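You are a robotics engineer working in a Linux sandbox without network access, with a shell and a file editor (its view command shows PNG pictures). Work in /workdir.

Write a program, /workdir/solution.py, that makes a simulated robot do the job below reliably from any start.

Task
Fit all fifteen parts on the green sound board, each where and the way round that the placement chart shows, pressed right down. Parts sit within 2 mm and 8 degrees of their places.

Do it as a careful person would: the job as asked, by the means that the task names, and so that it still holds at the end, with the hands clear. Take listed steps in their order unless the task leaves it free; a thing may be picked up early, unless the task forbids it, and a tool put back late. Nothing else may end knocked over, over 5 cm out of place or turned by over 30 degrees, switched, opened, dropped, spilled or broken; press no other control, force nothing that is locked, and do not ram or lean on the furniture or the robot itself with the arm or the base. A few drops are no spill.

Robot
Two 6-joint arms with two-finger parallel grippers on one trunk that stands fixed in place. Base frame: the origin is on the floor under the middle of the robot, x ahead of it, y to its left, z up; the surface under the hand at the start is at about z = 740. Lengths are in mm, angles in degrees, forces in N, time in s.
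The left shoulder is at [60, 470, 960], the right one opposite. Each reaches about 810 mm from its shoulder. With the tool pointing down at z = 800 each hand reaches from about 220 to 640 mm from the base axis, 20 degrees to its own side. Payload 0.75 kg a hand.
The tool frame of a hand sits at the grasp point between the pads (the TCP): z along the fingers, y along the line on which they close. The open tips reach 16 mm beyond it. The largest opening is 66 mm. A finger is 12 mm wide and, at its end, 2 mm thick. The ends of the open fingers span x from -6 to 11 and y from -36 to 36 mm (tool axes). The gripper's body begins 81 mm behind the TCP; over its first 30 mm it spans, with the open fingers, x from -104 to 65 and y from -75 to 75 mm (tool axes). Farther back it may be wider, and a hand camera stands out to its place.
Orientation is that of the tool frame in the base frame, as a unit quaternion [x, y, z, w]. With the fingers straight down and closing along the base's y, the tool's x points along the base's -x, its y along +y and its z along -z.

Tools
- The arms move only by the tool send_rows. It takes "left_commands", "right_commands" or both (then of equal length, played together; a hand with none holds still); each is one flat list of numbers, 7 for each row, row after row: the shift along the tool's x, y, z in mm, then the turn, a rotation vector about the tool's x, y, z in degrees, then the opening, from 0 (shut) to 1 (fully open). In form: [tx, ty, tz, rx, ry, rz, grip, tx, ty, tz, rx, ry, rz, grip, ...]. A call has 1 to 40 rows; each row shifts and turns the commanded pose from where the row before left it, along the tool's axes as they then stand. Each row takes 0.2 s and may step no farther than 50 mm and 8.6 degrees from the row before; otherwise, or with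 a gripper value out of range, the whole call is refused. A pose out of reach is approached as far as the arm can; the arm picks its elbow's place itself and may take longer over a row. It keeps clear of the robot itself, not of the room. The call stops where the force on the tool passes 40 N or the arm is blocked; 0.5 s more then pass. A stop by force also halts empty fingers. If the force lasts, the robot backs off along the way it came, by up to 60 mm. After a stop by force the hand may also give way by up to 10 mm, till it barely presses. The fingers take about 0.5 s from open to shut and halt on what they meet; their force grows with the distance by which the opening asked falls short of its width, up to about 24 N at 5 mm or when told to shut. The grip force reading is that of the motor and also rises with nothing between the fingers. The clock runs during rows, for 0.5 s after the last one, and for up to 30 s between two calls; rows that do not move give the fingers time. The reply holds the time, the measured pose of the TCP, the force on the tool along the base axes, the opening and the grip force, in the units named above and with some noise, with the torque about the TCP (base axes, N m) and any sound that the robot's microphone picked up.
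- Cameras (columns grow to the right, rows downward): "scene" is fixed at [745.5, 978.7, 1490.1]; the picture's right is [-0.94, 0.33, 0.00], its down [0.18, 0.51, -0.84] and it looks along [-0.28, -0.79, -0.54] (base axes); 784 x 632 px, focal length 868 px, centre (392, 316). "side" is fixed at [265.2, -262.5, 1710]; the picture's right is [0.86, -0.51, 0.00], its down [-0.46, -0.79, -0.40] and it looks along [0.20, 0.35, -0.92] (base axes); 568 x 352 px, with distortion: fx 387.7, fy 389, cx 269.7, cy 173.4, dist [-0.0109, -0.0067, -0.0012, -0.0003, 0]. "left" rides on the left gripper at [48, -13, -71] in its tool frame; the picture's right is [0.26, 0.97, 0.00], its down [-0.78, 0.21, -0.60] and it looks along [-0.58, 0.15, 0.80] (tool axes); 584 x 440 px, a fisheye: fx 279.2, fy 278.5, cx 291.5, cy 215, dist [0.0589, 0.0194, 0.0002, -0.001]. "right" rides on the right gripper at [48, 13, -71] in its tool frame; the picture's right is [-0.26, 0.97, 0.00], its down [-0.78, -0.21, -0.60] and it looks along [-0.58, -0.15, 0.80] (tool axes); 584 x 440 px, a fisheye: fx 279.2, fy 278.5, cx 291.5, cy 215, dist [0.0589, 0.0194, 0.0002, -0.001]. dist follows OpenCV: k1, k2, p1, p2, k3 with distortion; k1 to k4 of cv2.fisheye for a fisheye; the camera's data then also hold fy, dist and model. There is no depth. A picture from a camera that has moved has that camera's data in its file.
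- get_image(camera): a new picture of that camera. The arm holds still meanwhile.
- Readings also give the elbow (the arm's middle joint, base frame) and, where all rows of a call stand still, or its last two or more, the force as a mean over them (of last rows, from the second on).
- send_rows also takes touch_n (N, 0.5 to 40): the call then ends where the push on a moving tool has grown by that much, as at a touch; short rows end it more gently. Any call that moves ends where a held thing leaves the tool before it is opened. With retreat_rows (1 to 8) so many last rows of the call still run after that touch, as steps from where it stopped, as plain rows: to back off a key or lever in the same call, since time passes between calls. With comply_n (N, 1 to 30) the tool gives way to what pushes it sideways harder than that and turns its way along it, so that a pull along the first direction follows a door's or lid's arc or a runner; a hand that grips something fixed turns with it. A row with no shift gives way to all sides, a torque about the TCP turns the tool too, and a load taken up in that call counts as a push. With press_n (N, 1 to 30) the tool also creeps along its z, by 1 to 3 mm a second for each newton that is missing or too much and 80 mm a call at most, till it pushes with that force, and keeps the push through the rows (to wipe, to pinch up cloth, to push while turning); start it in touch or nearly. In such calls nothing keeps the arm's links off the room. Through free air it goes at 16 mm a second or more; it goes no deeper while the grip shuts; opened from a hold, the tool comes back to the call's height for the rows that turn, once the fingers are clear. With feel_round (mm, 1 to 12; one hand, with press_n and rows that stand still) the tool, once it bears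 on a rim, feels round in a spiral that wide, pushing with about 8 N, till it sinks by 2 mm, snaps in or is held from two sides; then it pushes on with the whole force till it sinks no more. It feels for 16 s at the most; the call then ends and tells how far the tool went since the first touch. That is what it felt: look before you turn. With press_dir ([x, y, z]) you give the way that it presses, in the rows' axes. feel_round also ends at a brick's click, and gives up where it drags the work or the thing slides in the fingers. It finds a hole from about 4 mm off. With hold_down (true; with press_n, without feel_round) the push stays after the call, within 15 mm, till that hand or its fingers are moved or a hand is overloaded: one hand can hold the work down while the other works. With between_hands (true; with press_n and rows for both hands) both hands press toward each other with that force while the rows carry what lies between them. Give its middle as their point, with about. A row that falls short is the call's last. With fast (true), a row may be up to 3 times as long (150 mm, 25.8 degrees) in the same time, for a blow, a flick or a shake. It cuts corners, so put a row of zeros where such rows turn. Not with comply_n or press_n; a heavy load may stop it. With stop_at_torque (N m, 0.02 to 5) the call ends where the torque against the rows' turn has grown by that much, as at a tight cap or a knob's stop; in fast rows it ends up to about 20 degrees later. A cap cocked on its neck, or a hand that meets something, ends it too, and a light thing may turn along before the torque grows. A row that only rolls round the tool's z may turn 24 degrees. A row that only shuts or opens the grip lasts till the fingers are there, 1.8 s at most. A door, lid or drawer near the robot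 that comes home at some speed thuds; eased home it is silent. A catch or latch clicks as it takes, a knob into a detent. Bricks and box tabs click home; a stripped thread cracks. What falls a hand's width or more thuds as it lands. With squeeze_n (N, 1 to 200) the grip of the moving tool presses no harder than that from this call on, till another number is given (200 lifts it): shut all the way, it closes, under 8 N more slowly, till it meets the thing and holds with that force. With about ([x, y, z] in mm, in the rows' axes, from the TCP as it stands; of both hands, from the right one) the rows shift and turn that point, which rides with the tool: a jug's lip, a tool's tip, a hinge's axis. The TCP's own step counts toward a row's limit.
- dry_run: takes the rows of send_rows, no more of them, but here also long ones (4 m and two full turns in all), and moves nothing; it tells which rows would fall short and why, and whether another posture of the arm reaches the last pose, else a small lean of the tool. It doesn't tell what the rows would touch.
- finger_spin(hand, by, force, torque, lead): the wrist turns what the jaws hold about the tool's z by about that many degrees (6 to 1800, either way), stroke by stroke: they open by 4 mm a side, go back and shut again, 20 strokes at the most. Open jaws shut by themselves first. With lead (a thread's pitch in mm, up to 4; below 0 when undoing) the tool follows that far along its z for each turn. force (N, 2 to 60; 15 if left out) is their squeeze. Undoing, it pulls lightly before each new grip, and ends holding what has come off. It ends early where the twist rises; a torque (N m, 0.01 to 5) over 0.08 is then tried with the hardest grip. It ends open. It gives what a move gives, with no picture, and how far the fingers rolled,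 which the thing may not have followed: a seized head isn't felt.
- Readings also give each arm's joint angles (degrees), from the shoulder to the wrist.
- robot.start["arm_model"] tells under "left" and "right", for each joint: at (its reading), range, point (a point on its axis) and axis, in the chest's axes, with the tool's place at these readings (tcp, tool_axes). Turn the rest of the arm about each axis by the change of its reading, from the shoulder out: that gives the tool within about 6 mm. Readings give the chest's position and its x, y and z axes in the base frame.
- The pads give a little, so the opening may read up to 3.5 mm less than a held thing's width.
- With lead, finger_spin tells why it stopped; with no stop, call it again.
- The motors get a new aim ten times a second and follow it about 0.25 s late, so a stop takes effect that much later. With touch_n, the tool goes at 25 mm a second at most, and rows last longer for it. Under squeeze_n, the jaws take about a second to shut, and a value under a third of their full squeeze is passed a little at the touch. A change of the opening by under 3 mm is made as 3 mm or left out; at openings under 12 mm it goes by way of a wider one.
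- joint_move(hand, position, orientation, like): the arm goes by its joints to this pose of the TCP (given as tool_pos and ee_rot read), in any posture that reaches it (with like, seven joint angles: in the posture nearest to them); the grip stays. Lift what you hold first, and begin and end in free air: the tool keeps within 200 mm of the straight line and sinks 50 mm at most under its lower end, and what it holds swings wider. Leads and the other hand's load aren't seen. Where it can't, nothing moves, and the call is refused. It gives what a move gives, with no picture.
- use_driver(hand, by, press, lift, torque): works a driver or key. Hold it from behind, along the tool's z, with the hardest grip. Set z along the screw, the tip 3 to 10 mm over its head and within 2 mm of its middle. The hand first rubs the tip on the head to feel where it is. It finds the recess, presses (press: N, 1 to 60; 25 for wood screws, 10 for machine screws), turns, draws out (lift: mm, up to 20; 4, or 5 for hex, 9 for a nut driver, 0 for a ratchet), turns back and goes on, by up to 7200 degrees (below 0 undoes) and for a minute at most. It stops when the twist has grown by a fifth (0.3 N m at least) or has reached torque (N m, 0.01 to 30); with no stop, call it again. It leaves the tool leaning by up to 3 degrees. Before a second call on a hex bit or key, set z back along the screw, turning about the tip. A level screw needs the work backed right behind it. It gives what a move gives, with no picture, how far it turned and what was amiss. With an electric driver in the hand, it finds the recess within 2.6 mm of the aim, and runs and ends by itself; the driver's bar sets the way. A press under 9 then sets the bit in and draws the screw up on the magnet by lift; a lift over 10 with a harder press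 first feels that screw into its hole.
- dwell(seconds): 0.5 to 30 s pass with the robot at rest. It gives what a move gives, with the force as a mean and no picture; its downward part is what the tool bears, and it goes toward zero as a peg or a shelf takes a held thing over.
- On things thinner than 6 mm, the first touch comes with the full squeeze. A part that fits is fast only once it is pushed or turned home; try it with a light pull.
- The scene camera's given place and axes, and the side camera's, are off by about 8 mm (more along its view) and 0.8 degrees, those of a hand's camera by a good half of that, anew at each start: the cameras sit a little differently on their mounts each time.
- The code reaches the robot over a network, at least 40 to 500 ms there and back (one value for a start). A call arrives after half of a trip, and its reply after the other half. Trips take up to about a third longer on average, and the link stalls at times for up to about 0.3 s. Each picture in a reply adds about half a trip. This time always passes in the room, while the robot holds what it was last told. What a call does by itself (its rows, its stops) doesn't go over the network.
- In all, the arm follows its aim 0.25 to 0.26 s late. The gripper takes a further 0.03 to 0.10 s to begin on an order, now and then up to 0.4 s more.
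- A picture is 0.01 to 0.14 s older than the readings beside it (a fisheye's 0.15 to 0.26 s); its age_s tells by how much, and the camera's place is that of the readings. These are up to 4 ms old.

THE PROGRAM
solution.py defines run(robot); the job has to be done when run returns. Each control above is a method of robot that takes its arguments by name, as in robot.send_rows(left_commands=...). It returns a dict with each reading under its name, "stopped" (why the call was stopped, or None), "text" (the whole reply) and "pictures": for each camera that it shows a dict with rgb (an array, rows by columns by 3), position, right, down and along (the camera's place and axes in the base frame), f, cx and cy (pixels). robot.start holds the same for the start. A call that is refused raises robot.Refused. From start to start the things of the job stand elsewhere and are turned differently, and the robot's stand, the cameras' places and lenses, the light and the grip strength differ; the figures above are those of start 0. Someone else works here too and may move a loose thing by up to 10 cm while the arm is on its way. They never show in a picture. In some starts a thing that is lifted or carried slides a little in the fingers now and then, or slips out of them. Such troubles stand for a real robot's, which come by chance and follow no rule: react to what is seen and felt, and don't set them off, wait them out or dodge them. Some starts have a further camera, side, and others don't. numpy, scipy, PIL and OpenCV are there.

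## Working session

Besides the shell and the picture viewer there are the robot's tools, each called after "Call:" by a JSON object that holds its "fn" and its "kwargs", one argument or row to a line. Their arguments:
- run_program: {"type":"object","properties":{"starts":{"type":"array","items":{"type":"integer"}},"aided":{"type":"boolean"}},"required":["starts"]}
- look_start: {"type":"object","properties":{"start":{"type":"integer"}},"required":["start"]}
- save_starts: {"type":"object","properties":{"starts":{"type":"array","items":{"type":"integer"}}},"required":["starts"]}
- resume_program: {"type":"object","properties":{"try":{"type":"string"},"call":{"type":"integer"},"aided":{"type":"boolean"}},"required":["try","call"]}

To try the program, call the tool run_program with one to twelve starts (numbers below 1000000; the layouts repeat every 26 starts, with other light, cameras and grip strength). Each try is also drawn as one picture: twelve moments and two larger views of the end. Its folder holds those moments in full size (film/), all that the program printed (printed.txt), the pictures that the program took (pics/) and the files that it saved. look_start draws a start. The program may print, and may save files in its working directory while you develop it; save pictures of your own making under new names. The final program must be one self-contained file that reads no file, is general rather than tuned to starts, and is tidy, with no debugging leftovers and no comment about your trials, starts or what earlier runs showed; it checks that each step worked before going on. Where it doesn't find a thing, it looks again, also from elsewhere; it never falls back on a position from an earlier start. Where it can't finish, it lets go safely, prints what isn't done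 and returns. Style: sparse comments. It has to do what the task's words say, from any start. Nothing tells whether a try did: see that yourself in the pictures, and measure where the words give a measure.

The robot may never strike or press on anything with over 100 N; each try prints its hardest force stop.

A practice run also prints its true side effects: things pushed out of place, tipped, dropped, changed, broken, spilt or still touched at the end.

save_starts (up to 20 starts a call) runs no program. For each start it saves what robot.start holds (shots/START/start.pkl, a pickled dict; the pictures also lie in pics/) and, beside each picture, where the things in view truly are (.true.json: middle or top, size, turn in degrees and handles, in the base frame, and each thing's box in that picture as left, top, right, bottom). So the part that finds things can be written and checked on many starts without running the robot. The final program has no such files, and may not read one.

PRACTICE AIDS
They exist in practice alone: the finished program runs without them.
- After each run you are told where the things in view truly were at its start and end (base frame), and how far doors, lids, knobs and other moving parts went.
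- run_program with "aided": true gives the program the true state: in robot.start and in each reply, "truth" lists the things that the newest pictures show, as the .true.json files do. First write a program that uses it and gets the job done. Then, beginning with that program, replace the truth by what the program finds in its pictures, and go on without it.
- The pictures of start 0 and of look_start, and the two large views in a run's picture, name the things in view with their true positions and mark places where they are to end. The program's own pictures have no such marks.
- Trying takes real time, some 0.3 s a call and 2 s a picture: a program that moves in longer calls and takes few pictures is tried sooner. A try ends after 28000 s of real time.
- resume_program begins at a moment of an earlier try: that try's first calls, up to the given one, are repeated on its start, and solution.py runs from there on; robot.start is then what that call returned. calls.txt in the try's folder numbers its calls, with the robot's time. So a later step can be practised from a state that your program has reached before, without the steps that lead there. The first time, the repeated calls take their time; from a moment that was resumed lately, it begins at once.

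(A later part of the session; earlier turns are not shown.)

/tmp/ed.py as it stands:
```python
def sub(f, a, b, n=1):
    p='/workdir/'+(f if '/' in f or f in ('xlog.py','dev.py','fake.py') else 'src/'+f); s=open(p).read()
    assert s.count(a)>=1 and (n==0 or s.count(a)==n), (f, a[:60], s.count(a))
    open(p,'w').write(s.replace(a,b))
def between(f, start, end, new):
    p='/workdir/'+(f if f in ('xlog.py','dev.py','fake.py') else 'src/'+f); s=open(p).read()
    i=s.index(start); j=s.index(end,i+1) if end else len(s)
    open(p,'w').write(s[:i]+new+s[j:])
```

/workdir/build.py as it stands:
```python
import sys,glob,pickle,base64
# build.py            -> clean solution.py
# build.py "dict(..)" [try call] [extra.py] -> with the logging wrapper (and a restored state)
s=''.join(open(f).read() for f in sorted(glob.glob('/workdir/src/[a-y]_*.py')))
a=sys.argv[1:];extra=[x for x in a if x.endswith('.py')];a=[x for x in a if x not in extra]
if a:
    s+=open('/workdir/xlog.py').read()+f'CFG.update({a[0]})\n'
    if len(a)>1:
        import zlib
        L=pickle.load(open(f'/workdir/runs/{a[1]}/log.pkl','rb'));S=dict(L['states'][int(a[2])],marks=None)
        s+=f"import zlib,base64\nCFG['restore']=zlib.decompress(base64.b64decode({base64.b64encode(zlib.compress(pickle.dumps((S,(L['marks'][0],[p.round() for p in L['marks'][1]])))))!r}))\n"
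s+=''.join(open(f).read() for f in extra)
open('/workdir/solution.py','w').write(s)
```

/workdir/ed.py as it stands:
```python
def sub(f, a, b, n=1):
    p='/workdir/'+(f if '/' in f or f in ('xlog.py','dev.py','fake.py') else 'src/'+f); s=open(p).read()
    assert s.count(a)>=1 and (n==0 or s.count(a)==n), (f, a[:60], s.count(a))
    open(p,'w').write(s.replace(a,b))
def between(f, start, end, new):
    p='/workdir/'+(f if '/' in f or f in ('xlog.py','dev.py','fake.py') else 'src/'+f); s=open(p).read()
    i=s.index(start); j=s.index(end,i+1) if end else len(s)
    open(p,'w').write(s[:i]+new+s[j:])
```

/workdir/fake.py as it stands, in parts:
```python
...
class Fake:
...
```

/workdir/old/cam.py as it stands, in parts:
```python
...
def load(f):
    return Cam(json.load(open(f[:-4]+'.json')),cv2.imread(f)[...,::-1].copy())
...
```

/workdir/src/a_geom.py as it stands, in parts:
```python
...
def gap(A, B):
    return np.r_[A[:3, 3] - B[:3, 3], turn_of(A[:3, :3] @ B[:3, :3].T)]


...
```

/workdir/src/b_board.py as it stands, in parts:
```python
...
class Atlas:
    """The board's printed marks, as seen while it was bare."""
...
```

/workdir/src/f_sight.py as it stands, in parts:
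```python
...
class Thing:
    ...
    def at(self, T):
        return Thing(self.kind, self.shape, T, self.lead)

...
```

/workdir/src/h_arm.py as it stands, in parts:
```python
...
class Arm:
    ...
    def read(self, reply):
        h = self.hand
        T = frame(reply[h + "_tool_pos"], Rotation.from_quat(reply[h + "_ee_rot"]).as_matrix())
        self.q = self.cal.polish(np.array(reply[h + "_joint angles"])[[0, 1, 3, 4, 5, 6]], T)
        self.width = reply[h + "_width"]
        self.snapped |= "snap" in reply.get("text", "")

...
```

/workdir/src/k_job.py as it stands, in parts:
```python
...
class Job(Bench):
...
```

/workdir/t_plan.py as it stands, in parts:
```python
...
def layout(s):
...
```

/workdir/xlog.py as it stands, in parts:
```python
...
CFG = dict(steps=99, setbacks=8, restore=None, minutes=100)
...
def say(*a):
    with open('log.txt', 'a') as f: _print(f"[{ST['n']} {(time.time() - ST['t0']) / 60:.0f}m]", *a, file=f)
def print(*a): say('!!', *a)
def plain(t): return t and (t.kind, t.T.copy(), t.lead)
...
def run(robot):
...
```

Call:
{"fn": "run_program", "kwargs": {
  "starts": [54,58,61,62,63,64,70,71,72,56,59,66],
  "aided": true
}}

```text
start 54: the program ran to its end; ended at 759 s after 201 calls; force stops 0; side effects: sb bz1 is still touched; picture: runs/039_start54/film.png
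truly, at the start (base frame, mm): buzzer middle [429.0, -76.0, 748.0], turned 91.0 degrees; power jack middle [321.0, -40.0, 745.0], turned -138.0 degrees; relay middle [383.0, 216.0, 748.0], turned -83.0 degrees; terminal block middle [617.0, 286.0, 746.0], turned -168.0 degrees; terminal block middle [567.0, 314.0, 746.0], turned 68.0 degrees; film capacitor middle [340.0, -1.0, 744.0], turned 81.0 degrees; choke coil middle [621.0, -319.0, 747.0], turned 157.0 degrees; volume control middle [519.0, 256.0, 747.0], turned 25.0 degrees; audio transformer middle [499.0, -336.0, 749.0], turned 144.0 degrees; small capacitor middle [580.0, 108.0, 746.0], turned -179.0 degrees; small capacitor middle [639.0, 66.0, 746.0], turned 62.0 degrees; voice module middle [639.0, -218.0, 762.0], turned -90.0 degrees; large capacitor middle [436.0, 306.0, 749.0], turned -62.0 degrees; large capacitor middle [302.0, -204.0, 749.0], turned -30.0 degrees; amplifier module middle [424.0, -154.0, 747.0], turned 31.0 degrees; pink parts tray middle [522.0, 170.0, 746.0], turned -90.0 degrees
truly, at the end (base frame, mm): buzzer middle [428.0, -74.0, 795.0], turned 92.0 degrees; power jack middle [320.0, -94.0, 745.0], turned -118.0 degrees; relay middle [383.0, 216.0, 748.0], turned -83.0 degrees; terminal block middle [617.0, 286.0, 746.0], turned -168.0 degrees; terminal block middle [567.0, 314.0, 746.0], turned 68.0 degrees; film capacitor middle [340.0, -1.0, 744.0], turned 81.0 degrees; choke coil middle [621.0, -319.0, 747.0], turned 157.0 degrees; volume control middle [519.0, 256.0, 747.0], turned 25.0 degrees; audio transformer middle [499.0, -336.0, 749.0], turned 144.0 degrees; small capacitor middle [580.0, 108.0, 746.0], turned -179.0 degrees; small capacitor middle [639.0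, 66.0, 746.0], turned 62.0 degrees; voice module middle [639.0, -218.0, 762.0], turned -90.0 degrees; large capacitor middle [436.0, 306.0, 749.0], turned -62.0 degrees; large capacitor middle [302.0, -204.0, 749.0], turned -30.0 degrees; amplifier module middle [424.0, -154.0, 747.0], turned 31.0 degrees; white parts tray middle [573.0, -193.0, 746.0], turned -90.0 degrees
seated 0 steps 1 setbacks 0 27 min

start 58: the program ran to its end; ended at 590 s after 161 calls; force stops 0; side effects: sb t1 is still touched; picture: runs/039_start58/film.png
truly, at the start (base frame, mm): buzzer middle [343.0, 9.0, 749.0], turned -16.0 degrees; power jack middle [335.0, -205.0, 745.0], turned 176.0 degrees; relay middle [384.0, -32.0, 748.0], turned 169.0 degrees; terminal block middle [627.0, -110.0, 746.0], turned 140.0 degrees; terminal block middle [329.0, -29.0, 746.0], turned 5.0 degrees; film capacitor middle [457.0, -421.0, 744.0], turned 144.0 degrees; choke coil middle [599.0, -417.0, 747.0], turned 23.0 degrees; volume control middle [617.0, -212.0, 747.0], turned -169.0 degrees; audio transformer middle [393.0, -251.0, 749.0], turned -103.0 degrees; small capacitor middle [435.0, -111.0, 746.0], turned -72.0 degrees; small capacitor middle [314.0, -164.0, 746.0], turned -3.0 degrees; voice module middle [588.0, -335.0, 762.0], turned -90.0 degrees; large capacitor middle [551.0, 181.0, 749.0], turned -123.0 degrees; large capacitor middle [551.0, -415.0, 749.0], turned -94.0 degrees; amplifier module middle [392.0, -155.0, 747.0], turned 24.0 degrees; white parts tray middle [522.0, -310.0, 746.0], turned -90.0 degrees
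truly, at the end (base frame, mm): buzzer middle [343.0, 9.0, 749.0], turned -16.0 degrees; power jack middle [335.0, -205.0, 745.0], turned 176.0 degrees; relay middle [384.0, -32.0, 748.0], turned 169.0 degrees; terminal block middle [627.0, -110.0, 746.0], turned 140.0 degrees; terminal block middle [329.0, -29.0, 746.0], turned 5.0 degrees; film capacitor middle [457.0, -421.0, 744.0], turned 144.0 degrees; choke coil middle [599.0, -417.0, 747.0], turned 23.0 degrees; volume control middle [617.0, -212.0, 747.0], turned -169.0 degrees; audio transformer middle [393.0, -251.0, 798.0], turned -103.0 degrees; small capacitor middle [435.0, -111.0, 746.0], turned -72.0 degrees; small capacitor middle [314.0, -164.0, 746.0], turned -3.0 degrees; voice module middle [588.0, -335.0, 762.0], turned -90.0 degrees; large capacitor middle [551.0, 181.0, 749.0], turned -123.0 degrees; large capacitor middle [551.0, -415.0, 749.0], turned -94.0 degrees; amplifier module middle [392.0, -155.0, 747.0], turned 24.0 degrees; white parts tray middle [522.0, -310.0, 746.0], turned -90.0 degrees
seated 0 steps 1 setbacks 0 24 min

start 61: the program ran to its end; ended at 719 s after 188 calls; force stops 0; side effects: sb j1 is still touched; picture: runs/039_start61/film.png
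truly, at the start (base frame, mm): buzzer middle [485.0, 136.0, 749.0], turned 47.0 degrees; power jack middle [727.0, -270.0, 745.0], turned 6.0 degrees; relay middle [377.0, 10.0, 748.0], turned 45.0 degrees; terminal block middle [538.0, 161.0, 746.0], turned 140.0 degrees; terminal block middle [451.0, -216.0, 746.0], turned 81.0 degrees; film capacitor middle [440.0, -26.0, 744.0], turned 100.0 degrees; choke coil middle [570.0, -444.0, 747.0], turned -26.0 degrees; volume control middle [578.0, 0.0, 748.0], turned 147.0 degrees; audio transformer middle [633.0, -423.0, 749.0], turned -97.0 degrees; small capacitor middle [587.0, -240.0, 746.0], turned 95.0 degrees; small capacitor middle [417.0, -344.0, 746.0], turned -62.0 degrees; voice module middle [638.0, -335.0, 762.0], turned -90.0 degrees; large capacitor middle [434.0, -166.0, 749.0], turned -9.0 degrees; large capacitor middle [695.0, -385.0, 749.0], turned -84.0 degrees; amplifier module middle [385.0, -66.0, 747.0], turned 30.0 degrees; white parts tray middle [572.0, -310.0, 746.0], turned -90.0 degrees
truly, at the end (base frame, mm): buzzer middle [485.0, 136.0, 749.0], turned 47.0 degrees; power jack middle [726.0, -272.0, 789.0], turned -38.0 degrees; relay middle [377.0, 10.0, 748.0], turned 45.0 degrees; terminal block middle [538.0, 161.0, 746.0], turned 140.0 degrees; terminal block middle [451.0, -216.0, 746.0], turned 81.0 degrees; film capacitor middle [440.0, -26.0, 744.0], turned 100.0 degrees; choke coil middle [570.0, -444.0, 747.0], turned -26.0 degrees; volume control middle [578.0, 0.0, 748.0], turned 147.0 degrees; audio transformer middle [633.0, -423.0, 749.0], turned -97.0 degrees; small capacitor middle [587.0, -240.0, 746.0], turned 95.0 degrees; small capacitor middle [417.0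, -344.0, 746.0], turned -62.0 degrees; voice module middle [638.0, -335.0, 762.0], turned -90.0 degrees; large capacitor middle [434.0, -166.0, 749.0], turned -9.0 degrees; large capacitor middle [695.0, -385.0, 749.0], turned -84.0 degrees; amplifier module middle [385.0, -66.0, 747.0], turned 30.0 degrees; white parts tray middle [572.0, -310.0, 746.0], turned -90.0 degrees
seated 0 steps 1 setbacks 0 27 min

start 62: the program ran to its end; ended at 614 s after 167 calls; force stops 0; side effects: sb c2 is still touched; picture: runs/039_start62/film.png
truly, at the start (base frame, mm): buzzer middle [393.0, -17.0, 749.0], turned 73.0 degrees; power jack middle [593.0, -150.0, 745.0], turned -88.0 degrees; relay middle [356.0, 280.0, 748.0], turned 145.0 degrees; terminal block middle [644.0, 222.0, 749.0], turned 179.0 degrees; terminal block middle [658.0, -118.0, 746.0], turned -113.0 degrees; film capacitor middle [294.0, -272.0, 744.0], turned 32.0 degrees; choke coil middle [303.0, -150.0, 747.0], turned 175.0 degrees; volume control middle [461.0, 267.0, 747.0], turned -176.0 degrees; audio transformer middle [671.0, -307.0, 749.0], turned -86.0 degrees; small capacitor middle [428.0, 151.0, 746.0], turned -59.0 degrees; small capacitor middle [344.0, -72.0, 746.0], turned -122.0 degrees; voice module middle [592.0, -254.0, 762.0], turned -91.0 degrees; large capacitor middle [337.0, 41.0, 749.0], turned -66.0 degrees; large capacitor middle [625.0, 40.0, 749.0], turned -38.0 degrees; amplifier module middle [621.0, -46.0, 747.0], turned -45.0 degrees; white parts tray middle [527.0, -227.0, 746.0], turned -91.0 degrees
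truly, at the end (base frame, mm): buzzer middle [393.0, -17.0, 749.0], turned 73.0 degrees; power jack middle [593.0, -150.0, 745.0], turned -88.0 degrees; relay middle [356.0, 280.0, 748.0], turned 145.0 degrees; terminal block middle [644.0, 222.0, 749.0], turned 179.0 degrees; terminal block middle [658.0, -118.0, 746.0], turned -113.0 degrees; film capacitor middle [294.0, -272.0, 744.0], turned 32.0 degrees; choke coil middle [303.0, -150.0, 747.0], turned 175.0 degrees; volume control middle [461.0, 267.0, 747.0], turned -176.0 degrees; audio transformer middle [671.0, -307.0, 749.0], turned -86.0 degrees; small capacitor middle [428.0, 151.0, 746.0], turned -59.0 degrees; small capacitor middle [344.0, -72.0, 746.0], turned -122.0 degrees; voice module middle [592.0, -254.0, 762.0], turned -91.0 degrees; large capacitor middle [337.0, 41.0, 749.0], turned -66.0 degrees; large capacitor middle [623.0, 43.0, 789.0], turned 36.0 degrees; amplifier module middle [621.0, -46.0, 747.0], turned -45.0 degrees; pink parts tray middle [554.0, 164.0, 746.0], turned -90.0 degrees
seated 0 steps 1 setbacks 0 26 min

start 63: the program ran to its end; ended at 661 s after 182 calls; force stops 0; side effects: sb vr1 is still touched; picture: runs/039_start63/film.png
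truly, at the start (base frame, mm): buzzer middle [356.0, -116.0, 749.0], turned -124.0 degrees; power jack middle [491.0, 0.0, 745.0], turned -11.0 degrees; relay middle [507.0, 202.0, 748.0], turned -180.0 degrees; terminal block middle [626.0, -97.0, 746.0], turned -74.0 degrees; terminal block middle [406.0, -250.0, 746.0], turned -138.0 degrees; film capacitor middle [627.0, -223.0, 744.0], turned 96.0 degrees; choke coil middle [365.0, -181.0, 747.0], turned 157.0 degrees; volume control middle [626.0, -29.0, 747.0], turned -5.0 degrees; audio transformer middle [335.0, -267.0, 749.0], turned -129.0 degrees; small capacitor middle [435.0, -52.0, 746.0], turned -161.0 degrees; small capacitor middle [521.0, -244.0, 746.0], turned -146.0 degrees; voice module middle [628.0, -383.0, 762.0], turned -103.0 degrees; large capacitor middle [317.0, 53.0, 749.0], turned -46.0 degrees; large capacitor middle [396.0, -80.0, 749.0], turned -64.0 degrees; amplifier module middle [429.0, -165.0, 747.0], turned -160.0 degrees; pink parts tray middle [522.0, 70.0, 746.0], turned -90.0 degrees
truly, at the end (base frame, mm): buzzer middle [356.0, -116.0, 749.0], turned -124.0 degrees; power jack middle [491.0, 0.0, 745.0], turned -11.0 degrees; relay middle [507.0, 202.0, 748.0], turned -180.0 degrees; terminal block middle [626.0, -97.0, 746.0], turned -74.0 degrees; terminal block middle [406.0, -250.0, 746.0], turned -138.0 degrees; film capacitor middle [627.0, -223.0, 744.0], turned 96.0 degrees; choke coil middle [365.0, -181.0, 747.0], turned 157.0 degrees; volume control middle [625.0, -30.0, 786.0], turned 4.0 degrees; audio transformer middle [335.0, -267.0, 749.0], turned -129.0 degrees; small capacitor middle [435.0, -52.0, 746.0], turned -161.0 degrees; small capacitor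 middle [521.0, -244.0, 746.0], turned -146.0 degrees; voice module middle [628.0, -383.0, 762.0], turned -103.0 degrees; large capacitor middle [317.0, 53.0, 749.0], turned -46.0 degrees; large capacitor middle [396.0, -80.0, 749.0], turned -64.0 degrees; amplifier module middle [429.0, -165.0, 747.0], turned -160.0 degrees; placement chart middle [769.0, -36.0, 873.0], turned -93.0 degrees
seated 0 steps 1 setbacks 0 27 min

start 64: the program ran to its end; ended at 745 s after 211 calls; force stops 0; side effects: sb u1 is still touched; picture: runs/039_start64/film.png
truly, at the start (base frame, mm): buzzer middle [579.0, 269.0, 749.0], turned -122.0 degrees; power jack middle [387.0, -6.0, 745.0], turned 90.0 degrees; relay middle [522.0, 300.0, 748.0], turned -137.0 degrees; terminal block middle [642.0, 184.0, 746.0], turned -6.0 degrees; terminal block middle [639.0, 282.0, 746.0], turned 114.0 degrees; film capacitor middle [548.0, -317.0, 744.0], turned 157.0 degrees; choke coil middle [404.0, -242.0, 747.0], turned 15.0 degrees; volume control middle [459.0, 294.0, 747.0], turned -146.0 degrees; audio transformer middle [383.0, -105.0, 749.0], turned -175.0 degrees; small capacitor middle [403.0, 108.0, 746.0], turned -45.0 degrees; small capacitor middle [432.0, 56.0, 746.0], turned 71.0 degrees; voice module middle [597.0, -226.0, 762.0], turned -88.0 degrees; large capacitor middle [637.0, 91.0, 749.0], turned -5.0 degrees; large capacitor middle [647.0, -322.0, 749.0], turned -123.0 degrees; amplifier module middle [617.0, 10.0, 748.0], turned 140.0 degrees; minus key middle [456.0, 400.0, 755.0], turned -109.0 degrees
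truly, at the end (base frame, mm): buzzer middle [579.0, 269.0, 749.0], turned -122.0 degrees; power jack middle [387.0, -6.0, 745.0], turned 90.0 degrees; relay middle [522.0, 300.0, 748.0], turned -137.0 degrees; terminal block middle [642.0, 184.0, 746.0], turned -6.0 degrees; terminal block middle [639.0, 282.0, 746.0], turned 114.0 degrees; film capacitor middle [548.0, -317.0, 744.0], turned 157.0 degrees; choke coil middle [433.0, -304.0, 748.0], turned -112.0 degrees; volume control middle [459.0, 294.0, 747.0], turned -146.0 degrees; audio transformer middle [383.0, -105.0, 749.0], turned -175.0 degrees; small capacitor middle [403.0, 108.0, 746.0], turned -45.0 degrees; small capacitor middle [432.0, 56.0, 746.0], turned 71.0 degrees; voice module middle [597.0, -226.0, 762.0], turned -88.0 degrees; large capacitor middle [637.0, 91.0, 749.0], turned -5.0 degrees; large capacitor middle [647.0, -322.0, 749.0], turned -123.0 degrees; amplifier module middle [613.0, 14.0, 787.0], turned 157.0 degrees; placement chart middle [787.0, 1.0, 873.0], turned -96.0 degrees
seated 0 steps 2 setbacks 0 28 min

start 70: the program ran to its end; ended at 700 s after 173 calls; force stops 0; side effects: sb k1 is still touched; picture: runs/039_start70/film.png
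truly, at the start (base frame, mm): buzzer middle [365.0, 11.0, 749.0], turned -167.0 degrees; power jack middle [403.0, -60.0, 745.0], turned 66.0 degrees; relay middle [576.0, 274.0, 748.0], turned -30.0 degrees; terminal block middle [438.0, 303.0, 746.0], turned 62.0 degrees; terminal block middle [384.0, 169.0, 746.0], turned 64.0 degrees; film capacitor middle [587.0, -139.0, 744.0], turned -166.0 degrees; choke coil middle [706.0, -225.0, 747.0], turned -120.0 degrees; volume control middle [262.0, 157.0, 747.0], turned -92.0 degrees; audio transformer middle [647.0, -311.0, 749.0], turned 125.0 degrees; small capacitor middle [395.0, -106.0, 746.0], turned -180.0 degrees; small capacitor middle [472.0, -135.0, 746.0], turned 4.0 degrees; voice module middle [588.0, -235.0, 762.0], turned -90.0 degrees; large capacitor middle [614.0, -57.0, 749.0], turned 0.0 degrees; large capacitor middle [307.0, -41.0, 749.0], turned -77.0 degrees; amplifier module middle [507.0, -319.0, 747.0], turned -44.0 degrees; pink parts tray middle [522.0, 170.0, 746.0], turned -90.0 degrees
truly, at the end (base frame, mm): buzzer middle [365.0, 11.0, 749.0], turned -167.0 degrees; power jack middle [403.0, -60.0, 745.0], turned 66.0 degrees; relay middle [574.0, 275.0, 792.0], turned -30.0 degrees; terminal block middle [438.0, 303.0, 746.0], turned 62.0 degrees; terminal block middle [384.0, 169.0, 746.0], turned 64.0 degrees; film capacitor middle [587.0, -139.0, 744.0], turned -166.0 degrees; choke coil middle [706.0, -225.0, 747.0], turned -120.0 degrees; volume control middle [262.0, 157.0, 747.0], turned -92.0 degrees; audio transformer middle [647.0, -311.0, 749.0], turned 125.0 degrees; small capacitor middle [395.0, -106.0, 746.0], turned -180.0 degrees; small capacitor middle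 [472.0, -135.0, 746.0], turned 4.0 degrees; voice module middle [588.0, -235.0, 762.0], turned -90.0 degrees; large capacitor middle [614.0, -57.0, 749.0], turned 0.0 degrees; large capacitor middle [307.0, -41.0, 749.0], turned -77.0 degrees; amplifier module middle [507.0, -319.0, 747.0], turned -44.0 degrees; pink parts tray middle [522.0, 170.0, 746.0], turned -90.0 degrees
seated 0 steps 1 setbacks 0 27 min

start 71: the program ran to its end; ended at 636 s after 180 calls; force stops 0; side effects: sb t1 is still touched; picture: runs/039_start71/film.png
truly, at the start (base frame, mm): buzzer middle [458.0, -1.0, 748.0], turned -8.0 degrees; power jack middle [334.0, -334.0, 745.0], turned -8.0 degrees; relay middle [332.0, -5.0, 748.0], turned 151.0 degrees; terminal block middle [402.0, 67.0, 746.0], turned 150.0 degrees; terminal block middle [647.0, -118.0, 746.0], turned -111.0 degrees; film capacitor middle [331.0, -82.0, 744.0], turned -132.0 degrees; choke coil middle [419.0, -162.0, 747.0], turned -147.0 degrees; volume control middle [390.0, -113.0, 747.0], turned -24.0 degrees; audio transformer middle [633.0, -64.0, 749.0], turned 97.0 degrees; small capacitor middle [464.0, 195.0, 746.0], turned -45.0 degrees; small capacitor middle [636.0, -225.0, 746.0], turned -6.0 degrees; voice module middle [588.0, -335.0, 762.0], turned -90.0 degrees; large capacitor middle [355.0, -209.0, 749.0], turned 40.0 degrees; large capacitor middle [365.0, -276.0, 749.0], turned -99.0 degrees; amplifier module middle [620.0, -440.0, 747.0], turned 46.0 degrees; pink parts tray middle [527.0, 67.0, 746.0], turned -91.0 degrees
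truly, at the end (base frame, mm): buzzer middle [458.0, -1.0, 748.0], turned -8.0 degrees; power jack middle [334.0, -334.0, 745.0], turned -8.0 degrees; relay middle [332.0, -5.0, 748.0], turned 151.0 degrees; terminal block middle [402.0, 67.0, 746.0], turned 150.0 degrees; terminal block middle [647.0, -118.0, 746.0], turned -111.0 degrees; film capacitor middle [331.0, -82.0, 744.0], turned -132.0 degrees; choke coil middle [419.0, -162.0, 747.0], turned -147.0 degrees; volume control middle [390.0, -113.0, 747.0], turned -24.0 degrees; audio transformer middle [636.0, -65.0, 792.0], turned 115.0 degrees; small capacitor middle [464.0, 195.0, 746.0], turned -45.0 degrees; small capacitor middle [636.0, -225.0, 746.0], turned -6.0 degrees; voice module middle [588.0, -335.0, 762.0], turned -90.0 degrees; large capacitor middle [293.0, -230.0, 749.0], turned 126.0 degrees; large capacitor middle [365.0, -276.0, 749.0], turned -99.0 degrees; amplifier module middle [620.0, -440.0, 747.0], turned 46.0 degrees; placement chart middle [785.0, -162.0, 873.0], turned -93.0 degrees
seated 0 steps 1 setbacks 0 26 min

start 72: the program ran to its end; ended at 582 s after 166 calls; force stops 0; side effects: sb t1 is still touched; picture: runs/039_start72/film.png
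truly, at the start (base frame, mm): buzzer middle [640.0, -119.0, 749.0], turned -121.0 degrees; power jack middle [644.0, -290.0, 745.0], turned -19.0 degrees; relay middle [351.0, -96.0, 748.0], turned -155.0 degrees; terminal block middle [494.0, 166.0, 746.0], turned 102.0 degrees; terminal block middle [283.0, -17.0, 746.0], turned -116.0 degrees; film capacitor middle [423.0, -215.0, 744.0], turned -21.0 degrees; choke coil middle [531.0, -241.0, 747.0], turned -41.0 degrees; volume control middle [367.0, -159.0, 747.0], turned 157.0 degrees; audio transformer middle [503.0, -427.0, 749.0], turned -22.0 degrees; small capacitor middle [372.0, 128.0, 746.0], turned -76.0 degrees; small capacitor middle [651.0, -81.0, 746.0], turned 168.0 degrees; voice module middle [588.0, -335.0, 762.0], turned -90.0 degrees; large capacitor middle [376.0, -22.0, 749.0], turned 60.0 degrees; large capacitor middle [658.0, -183.0, 749.0], turned -111.0 degrees; amplifier module middle [346.0, -241.0, 747.0], turned -111.0 degrees; minus key middle [456.0, 300.0, 755.0], turned -109.0 degrees
truly, at the end (base frame, mm): buzzer middle [640.0, -119.0, 749.0], turned -121.0 degrees; power jack middle [644.0, -290.0, 745.0], turned -19.0 degrees; relay middle [351.0, -96.0, 748.0], turned -155.0 degrees; terminal block middle [494.0, 166.0, 746.0], turned 102.0 degrees; terminal block middle [283.0, -17.0, 746.0], turned -116.0 degrees; film capacitor middle [423.0, -215.0, 744.0], turned -21.0 degrees; choke coil middle [531.0, -241.0, 747.0], turned -41.0 degrees; volume control middle [367.0, -159.0, 747.0], turned 157.0 degrees; audio transformer middle [504.0, -427.0, 795.0], turned -22.0 degrees; small capacitor middle [372.0, 128.0, 746.0], turned -76.0 degrees; small capacitor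 middle [651.0, -81.0, 746.0], turned 168.0 degrees; voice module middle [588.0, -335.0, 762.0], turned -90.0 degrees; large capacitor middle [376.0, -22.0, 749.0], turned 60.0 degrees; large capacitor middle [658.0, -183.0, 749.0], turned -111.0 degrees; amplifier module middle [346.0, -241.0, 747.0], turned -111.0 degrees; white parts tray middle [522.0, -310.0, 746.0], turned -90.0 degrees
seated 0 steps 1 setbacks 0 21 min

start 56: the program ran to its end; ended at 617 s after 174 calls; force stops 0; side effects: sb j3 is still touched; picture: runs/039_start56/film.png
truly, at the start (base frame, mm): buzzer middle [481.0, 184.0, 749.0], turned -18.0 degrees; power jack middle [438.0, -81.0, 750.0], turned 174.0 degrees; relay middle [378.0, -184.0, 748.0], turned 178.0 degrees; terminal block middle [304.0, -128.0, 746.0], turned 88.0 degrees; terminal block middle [633.0, -29.0, 746.0], turned -168.0 degrees; film capacitor middle [524.0, -240.0, 744.0], turned 142.0 degrees; choke coil middle [347.0, -246.0, 747.0], turned -163.0 degrees; volume control middle [378.0, -87.0, 747.0], turned -23.0 degrees; audio transformer middle [597.0, -421.0, 749.0], turned -3.0 degrees; small capacitor middle [429.0, -19.0, 746.0], turned 21.0 degrees; small capacitor middle [618.0, -215.0, 746.0], turned 57.0 degrees; voice module middle [588.0, -335.0, 762.0], turned -90.0 degrees; large capacitor middle [407.0, 162.0, 749.0], turned -40.0 degrees; large capacitor middle [371.0, -133.0, 749.0], turned -21.0 degrees; amplifier module middle [320.0, -356.0, 747.0], turned -3.0 degrees; white parts tray middle [522.0, -310.0, 746.0], turned -90.0 degrees
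truly, at the end (base frame, mm): buzzer middle [481.0, 184.0, 749.0], turned -18.0 degrees; power jack middle [438.0, -81.0, 750.0], turned 174.0 degrees; relay middle [378.0, -184.0, 748.0], turned 178.0 degrees; terminal block middle [304.0, -128.0, 746.0], turned 88.0 degrees; terminal block middle [632.0, -30.0, 786.0], turned -167.0 degrees; film capacitor middle [524.0, -240.0, 744.0], turned 142.0 degrees; choke coil middle [347.0, -246.0, 747.0], turned -163.0 degrees; volume control middle [378.0, -87.0, 747.0], turned -23.0 degrees; audio transformer middle [597.0, -421.0, 749.0], turned -3.0 degrees; small capacitor middle [429.0, -19.0, 746.0], turned 21.0 degrees; small capacitor middle [618.0, -215.0, 746.0], turned 57.0 degrees; voice module middle [588.0, -335.0, 762.0], turned -90.0 degrees; large capacitor middle [407.0, 162.0, 749.0], turned -40.0 degrees; large capacitor middle [371.0, -133.0, 749.0], turned -21.0 degrees; amplifier module middle [320.0, -356.0, 747.0], turned -3.0 degrees; pink parts tray middle [522.0, 70.0, 746.0], turned -90.0 degrees
seated 0 steps 1 setbacks 0 24 min

start 59: the program ran to its end; ended at 694 s after 194 calls; force stops 0; side effects: sb t1 is still touched; picture: runs/039_start59/film.png
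truly, at the start (base frame, mm): buzzer middle [404.0, -99.0, 749.0], turned -90.0 degrees; power jack middle [654.0, -258.0, 745.0], turned 71.0 degrees; relay middle [622.0, 178.0, 748.0], turned -47.0 degrees; terminal block middle [300.0, 8.0, 746.0], turned -110.0 degrees; terminal block middle [537.0, -4.0, 749.0], turned -161.0 degrees; film capacitor middle [649.0, -66.0, 744.0], turned -6.0 degrees; choke coil middle [353.0, -91.0, 747.0], turned -162.0 degrees; volume control middle [404.0, -57.0, 747.0], turned 141.0 degrees; audio transformer middle [348.0, -1.0, 749.0], turned -98.0 degrees; small capacitor middle [380.0, 143.0, 746.0], turned -125.0 degrees; small capacitor middle [390.0, -163.0, 746.0], turned 24.0 degrees; voice module middle [627.0, -320.0, 762.0], turned -85.0 degrees; large capacitor middle [396.0, -259.0, 749.0], turned 164.0 degrees; large capacitor middle [408.0, -402.0, 749.0], turned 68.0 degrees; amplifier module middle [564.0, -405.0, 747.0], turned -56.0 degrees; white parts tray middle [559.0, -301.0, 746.0], turned -85.0 degrees
truly, at the end (base frame, mm): buzzer middle [404.0, -99.0, 749.0], turned -90.0 degrees; power jack middle [654.0, -258.0, 745.0], turned 71.0 degrees; relay middle [622.0, 178.0, 748.0], turned -47.0 degrees; terminal block middle [300.0, 8.0, 746.0], turned -110.0 degrees; terminal block middle [537.0, -4.0, 749.0], turned -161.0 degrees; film capacitor middle [649.0, -66.0, 744.0], turned -6.0 degrees; choke coil middle [353.0, -91.0, 747.0], turned -162.0 degrees; volume control middle [404.0, -57.0, 747.0], turned 141.0 degrees; audio transformer middle [348.0, -3.0, 795.0], turned -98.0 degrees; small capacitor middle [380.0, 143.0, 746.0], turned -125.0 degrees; small capacitor middle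 [390.0, -163.0, 746.0], turned 24.0 degrees; voice module middle [627.0, -320.0, 762.0], turned -85.0 degrees; large capacitor middle [358.0, -300.0, 749.0], turned -81.0 degrees; large capacitor middle [408.0, -402.0, 749.0], turned 68.0 degrees; amplifier module middle [564.0, -405.0, 747.0], turned -56.0 degrees; pink parts tray middle [522.0, 70.0, 746.0], turned -90.0 degrees
seated 0 steps 1 setbacks 0 27 min

start 66: the program ran to its end; ended at 646 s after 167 calls; force stops 0; side effects: sb t1 is still touched; picture: runs/039_start66/film.png
truly, at the start (base frame, mm): buzzer middle [361.0, 92.0, 749.0], turned -138.0 degrees; power jack middle [483.0, -147.0, 745.0], turned 44.0 degrees; relay middle [599.0, 99.0, 748.0], turned 137.0 degrees; terminal block middle [314.0, 62.0, 746.0], turned -75.0 degrees; terminal block middle [364.0, 51.0, 746.0], turned 144.0 degrees; film capacitor middle [425.0, -145.0, 744.0], turned 76.0 degrees; choke coil middle [372.0, -141.0, 747.0], turned -122.0 degrees; volume control middle [451.0, -21.0, 747.0], turned 80.0 degrees; audio transformer middle [424.0, -273.0, 749.0], turned 93.0 degrees; small capacitor middle [426.0, 122.0, 746.0], turned -10.0 degrees; small capacitor middle [564.0, -144.0, 747.0], turned -125.0 degrees; voice module middle [638.0, -235.0, 762.0], turned -90.0 degrees; large capacitor middle [357.0, 153.0, 749.0], turned 39.0 degrees; large capacitor middle [672.0, -203.0, 749.0], turned 1.0 degrees; amplifier module middle [545.0, -318.0, 747.0], turned 123.0 degrees; minus key middle [506.0, 400.0, 755.0], turned -109.0 degrees
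truly, at the end (base frame, mm): buzzer middle [361.0, 92.0, 749.0], turned -138.0 degrees; power jack middle [483.0, -147.0, 745.0], turned 44.0 degrees; relay middle [599.0, 99.0, 748.0], turned 137.0 degrees; terminal block middle [314.0, 62.0, 746.0], turned -75.0 degrees; terminal block middle [364.0, 51.0, 746.0], turned 144.0 degrees; film capacitor middle [425.0, -145.0, 744.0], turned 76.0 degrees; choke coil middle [372.0, -141.0, 747.0], turned -122.0 degrees; volume control middle [451.0, -21.0, 747.0], turned 80.0 degrees; audio transformer middle [423.0, -274.0, 794.0], turned 93.0 degrees; small capacitor middle [426.0, 122.0, 746.0], turned -10.0 degrees; small capacitor middle [564.0, -144.0, 747.0], turned -125.0 degrees; voice module middle [638.0, -235.0, 762.0], turned -90.0 degrees; large capacitor middle [357.0, 153.0, 749.0], turned 39.0 degrees; large capacitor middle [672.0, -203.0, 749.0], turned 1.0 degrees; amplifier module middle [545.0, -318.0, 747.0], turned 123.0 degrees; white parts tray middle [572.0, -210.0, 746.0], turned -90.0 degrees
seated 0 steps 1 setbacks 0 24 min
```

```bash
cd /workdir; tail -n 16 runs/039_start58/log.txt | cut -c1-250; grep -n "'picked'" xlog.py | cut -c1-420
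```

```text
[150 20m] survey {} 3 []
[150 23m] T1 FIT right cost 0.0 lean 52 open 29 at [-128. -132.   -6.] tilt 90 roll -0 yaw 168
[153 24m]  confirm True [ 2.6 -1.2  0.  -0.   0.   0.8] 2.4
[159 24m]  lower [0.6 0.2 0.3]
[161 24m] !! 073, in g
    if after: after(r, *a, **k)
              ~~~~~^^^^^^^^^^^^
  File "solution.py", line 2108, in <lambda>
    wrap_(Job, 'pick', lambda r, s, part, step: (ev('picked', origin=step.arm.origin, part=plain(part), held=plain(step.arm.held), width=step.arm.width), CFG.get('verbose') and say(' picked', 'width', step.arm.width, round(np.ptp(step.arm.held.hull[:
                                                                                                                                                                                                                                                          
  File "solution.py", line 69, in gap
    return np.r_[A[:3, 3] - B[:3, 3], turn_of(A[:3, :3] @ B[:3, :3].T)]
                 ~^^^^^^^
TypeError: 'NoneType' object is not subscriptable

[161 24m] end; seated 0
66:wrap_(Job, 'pick', lambda r, s, part, step: (ev('picked', origin=step.arm.origin, part=plain(part), held=plain(step.arm.held), width=step.arm.width), CFG.get('verbose') and say(' picked', 'width', step.arm.width, round(np.ptp(step.arm.held.hull[:, 1]), 1), 'off', gap(r, part.T @ step.grasp))))
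```

```bash
cd /workdir && export OMP_NUM_THREADS=1 && cat > /tmp/e4.py <<'EOF'
exec(open('/workdir/ed.py').read())
sub('xlog.py',"gap(r, part.T @ step.grasp)","gap(step.arm.origin, part.T @ step.grasp)")
sub('xlog.py',"        if after: after(r, *a, **k)\n","        try: after and after(r, *a, **k)\n        except Exception as e: say('LOGBUG', name, repr(e))\n")
EOF
python /tmp/e4.py; cat > t_fake2.py <<'EOF'
import sys;sys.argv=['x'];__name__='x';exec(open('/workdir/fake.py').read())
import os;os.chdir('/tmp');open('log.txt','w')
exec(open('/workdir/xlog.py').read());exec(open('/workdir/x13.py').read());CFG.update(verbose=1)
robot=Fake(2,{});robot.start['pictures'].setdefault('scene',dict(robot.start['pictures']['left']))
def fb(j):
    j.board=robot.B;j.fixtures=robot.fixed[:3];j.loose=[p.at(p.T) for p in robot.parts];j.clutter=layout(2)[3]
    for p in j.loose: p.lead=2000
    j.atlas=Atlas.__new__(Atlas);j.atlas.marks,j.atlas.patterns=pickle.load(open('/workdir/runs/024_start2/log.pkl','rb'))['marks']
    j.surveys=2;j.order=['J1','BZ1']
Job.find_board=fb;Job.rank=lambda s:0;seed=lambda s:8
run(robot)
EOF
time timeout 300 python t_fake2.py 2>&1 | tail -5 | cut -c1-200; cut -c1-170 /tmp/log.txt | tail -n 45
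```

```text
seated 0 steps 1 setbacks 0 0 min
[0 0m] J1 FIT left cost 0.7 lean 39 open 23 at [-201.  -20.   -9.] tilt 90 roll 90 yaw 42
[1 0m] !! ^^^^^^^^^
  File "<string>", line 30, in g
  File "/workdir/src/k_job.py", line 62, in confirm
    view = self.look_from(arm, arm.cal.joints(shifted(part.T @ step.grasp, HOVER * Z)))
  File "/workdir/src/j_look.py", line 93, in look_from
    self.travel(arm, q)
    ~~~~~~~~~~~^^^^^^^^
  File "/workdir/src/j_look.py", line 60, in travel
    self.travel(other, other.REST, False)
    ~~~~~~~~~~~^^^^^^^^^^^^^^^^^^^^^^^^^^
  File "/workdir/src/j_look.py", line 77, in travel
    arm.follow(path, 36 if arm.held else 48, 4)
    ~~~~~~~~~~^^^^^^^^^^^^^^^^^^^^^^^^^^^^^^^^^
  File "/workdir/src/h_arm.py", line 77, in follow
    self.send(aims, pace, rest)
    ~~~~~~~~~^^^^^^^^^^^^^^^^^^
  File "/workdir/src/h_arm.py", line 58, in send
    reply = self.robot.send_rows(**{self.hand + "_commands": np.ravel(rows[i:i + 40]).round(5).tolist()})
  File "<string>", line 19, in send_rows
KeyError: 'time_s'

[1 0m] end; seated 0
real	0m1.972s
user	0m1.269s
sys	0m0.537s
```

```bash
cd /workdir && export OMP_NUM_THREADS=1 && python - <<'EOF'
s=open('t_fake2.py').read()
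s=s.replace("run(robot)\n","_sr=robot.send_rows\nrobot.send_rows=lambda **k:{'time_s':0,'text':'','left_contact_force':0,'right_contact_force':0,**_sr(**k)}\nrobot.Refused=getattr(robot,'Refused',IOError)\nrun(robot)\n")
open('t_fake2.py','w').write(s)
EOF
time timeout 300 python t_fake2.py 2>&1 | tail -5 | cut -c1-200; cut -c1-150 /tmp/log.txt | grep -v -E "atlas|lower" | tail -n 45
```

```text
seated 1 steps 1 setbacks 0 0 min
[0 0m] J1 FIT left cost 0.7 lean 39 open 23 at [-201.  -20.   -9.] tilt 90 roll 90 yaw 42
[3 0m]  confirm True [ 0.1 -0.3  0.  -0.  -0.  -0.9] 5.0
[12 0m]  picked width 15.35000646887746 16.4 off [ 0.1 -0.1  0.1  0.   0.  -0. ]
[19 0m]  show [-0.2  0.  -0.   0.4  0.1  0.2]
[30 0m] !!    [fake] snap jack [-48.4  70.3   2.9] -179 1.9
[31 0m]  push SNAP 1.0 4.2 F 1.5 xy [-1.  -1.3] q2 50
[33 0m] !! Traceback (most recent call last):
  File "<string>", line 103, in run
  File "/workdir/src/k_job.py", line 358, in run
    job.work()
    ~~~~~~~~^^
  File "/workdir/src/k_job.py", line 341, in work
    self.carry_out(*choice)
    ~~~~~~~~~~~~~~^^^^^^^^^
  File "<string>", line 30, in g
  File "<string>", line 71, in g
TypeError: print() got an unexpected keyword argument 'flush'

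[33 0m] end; seated 1
real	0m9.701s
user	0m9.201s
sys	0m0.479s
```

```bash
cd /workdir && export OMP_NUM_THREADS=1 && sed -i "s/^def print(\*a): say/def print(*a, **k): say/" xlog.py && time timeout 300 python t_fake2.py 2>&1 | tail -5 | cut -c1-200; cut -c1-150 /tmp/log.txt | grep -v -E "atlas|lower|picked|confirm True| show " | tail -n 45
```

```text
seated 2 steps 5 setbacks 1 2 min
[0 0m] J1 FIT left cost 0.7 lean 39 open 23 at [-201.  -20.   -9.] tilt 90 roll 90 yaw 42
[30 0m] !!    [fake] snap jack [-48.4  70.3   2.9] -179 1.9
[31 0m]  push SNAP 1.0 4.2 F 1.5 xy [-1.  -1.3] q2 50
[33 0m] !! carry_out ('J1', 'left', np.float64(0.7), True) 7s sim 63 calls 28 pics 5
[33 0m] BZ1 via right cost 3.2 lean 28 open 26 at [-93. -56.  -6.] tilt 90 roll 90 yaw -89
[55 0m] !! carry_out ('BZ1', 'right', np.float64(3.2), False) 2s sim 102 calls 49 pics 6
[55 0m] BZ1 FIT right cost 0.2 lean 52 open 24 at [-172.  -66.   -6.] tilt 90 roll 90 yaw -90
[66 0m] FORCED partial BZ1 2.5
[84 0m] !!    [fake] snap buzzer [ -5.4 -35.3   2.7] 0 1.8
[85 0m]  push SNAP 0.9 4.0 F 1.5 xy [-0.9  1. ] q2 54
[87 0m] !! carry_out ('BZ1', 'right', np.float64(0.2), True) 10s sim 164 calls 76 pics 11
[104 1m] !! survey ({}, 0) 18s sim 192 calls 85 pics 19
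[104 1m] survey {} 3 []
[122 1m] !! survey ({}, 2) 16s sim 230 calls 95 pics 27
[122 1m] survey {} 3 [[-264.0, -74.0], [-258.0, -100.0]]
[122 1m] FORCED jack flip
[131 1m]  stands J1 False
[138 1m] !! inspect (array([475.,  49., 757.]), ('jack', np.float64(0.4))) 11s sim 266 calls 104 pics 34
[138 1m] inspect [-47.  69.   3.] ('jack', 'tilt 1 roll -41 yaw -180') (19141, 1793, 'jack', 3) [4.8, 3.9, 5.1]
[138 1m] !! check_board False 17s sim 266 calls 104 pics 34
[138 1m] J1 via right cost 2.8 lean 44 open 23 at [-48.  70.   6.] tilt 1 roll -41 yaw -180
[149 1m] !!    [fake] snap jack [-48.7  70.3   2.9] -180 2.0
[162 1m] !! carry_out ('J1', 'right', np.float64(2.8), False) 2s sim 308 calls 126 pics 36
[162 1m] J1 FIT left cost 0.3 lean 52 open 23 at [-129.  -31.   -9.] tilt 90 roll -90 yaw 150
[193 1m] !!    [fake] snap jack [-48.7  70.4   0.6] 0 2.2
[194 1m]  push SNAP 0.0 0.6 1.6 3.0 6.4 F 1.5 xy [-1.3 -1.9] q2 49
[196 1m] !! carry_out ('J1', 'left', np.float64(0.3), True) 7s sim 376 calls 155 pics 41
[214 2m] !! survey ({}, 0) 13s sim 408 calls 165 pics 49
[214 2m] survey {} 3 []
[232 2m] !! survey ({}, 6) 12s sim 445 calls 175 pics 57
[232 2m] survey {} 3 [[-100.0, -266.0], [-102.0, -246.0], [-44.0, 346.0], [-92.0, -228.0], [-24.0, 304.0], [-82.0, -286.0]]
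[241 2m] !! check_board True 6s sim 467 calls 180 pics 61
[243 2m] !! Not fitted: U1 (amplifier), C1 (large cap), C2 (large cap), T1 (transformer), U2 (voice module), K1 (relay), L1 (choke), C3 (small cap), C
[243 2m] end; seated 2
real	1m55.209s
user	1m54.226s
sys	0m1.558s
```

```bash
cd /workdir && python build.py "dict(steps=70,setbacks=14,verbose=1,minutes=105)" x13.py && python -c "import ast;ast.parse(open('solution.py').read())"
```

```text
(no output)
```

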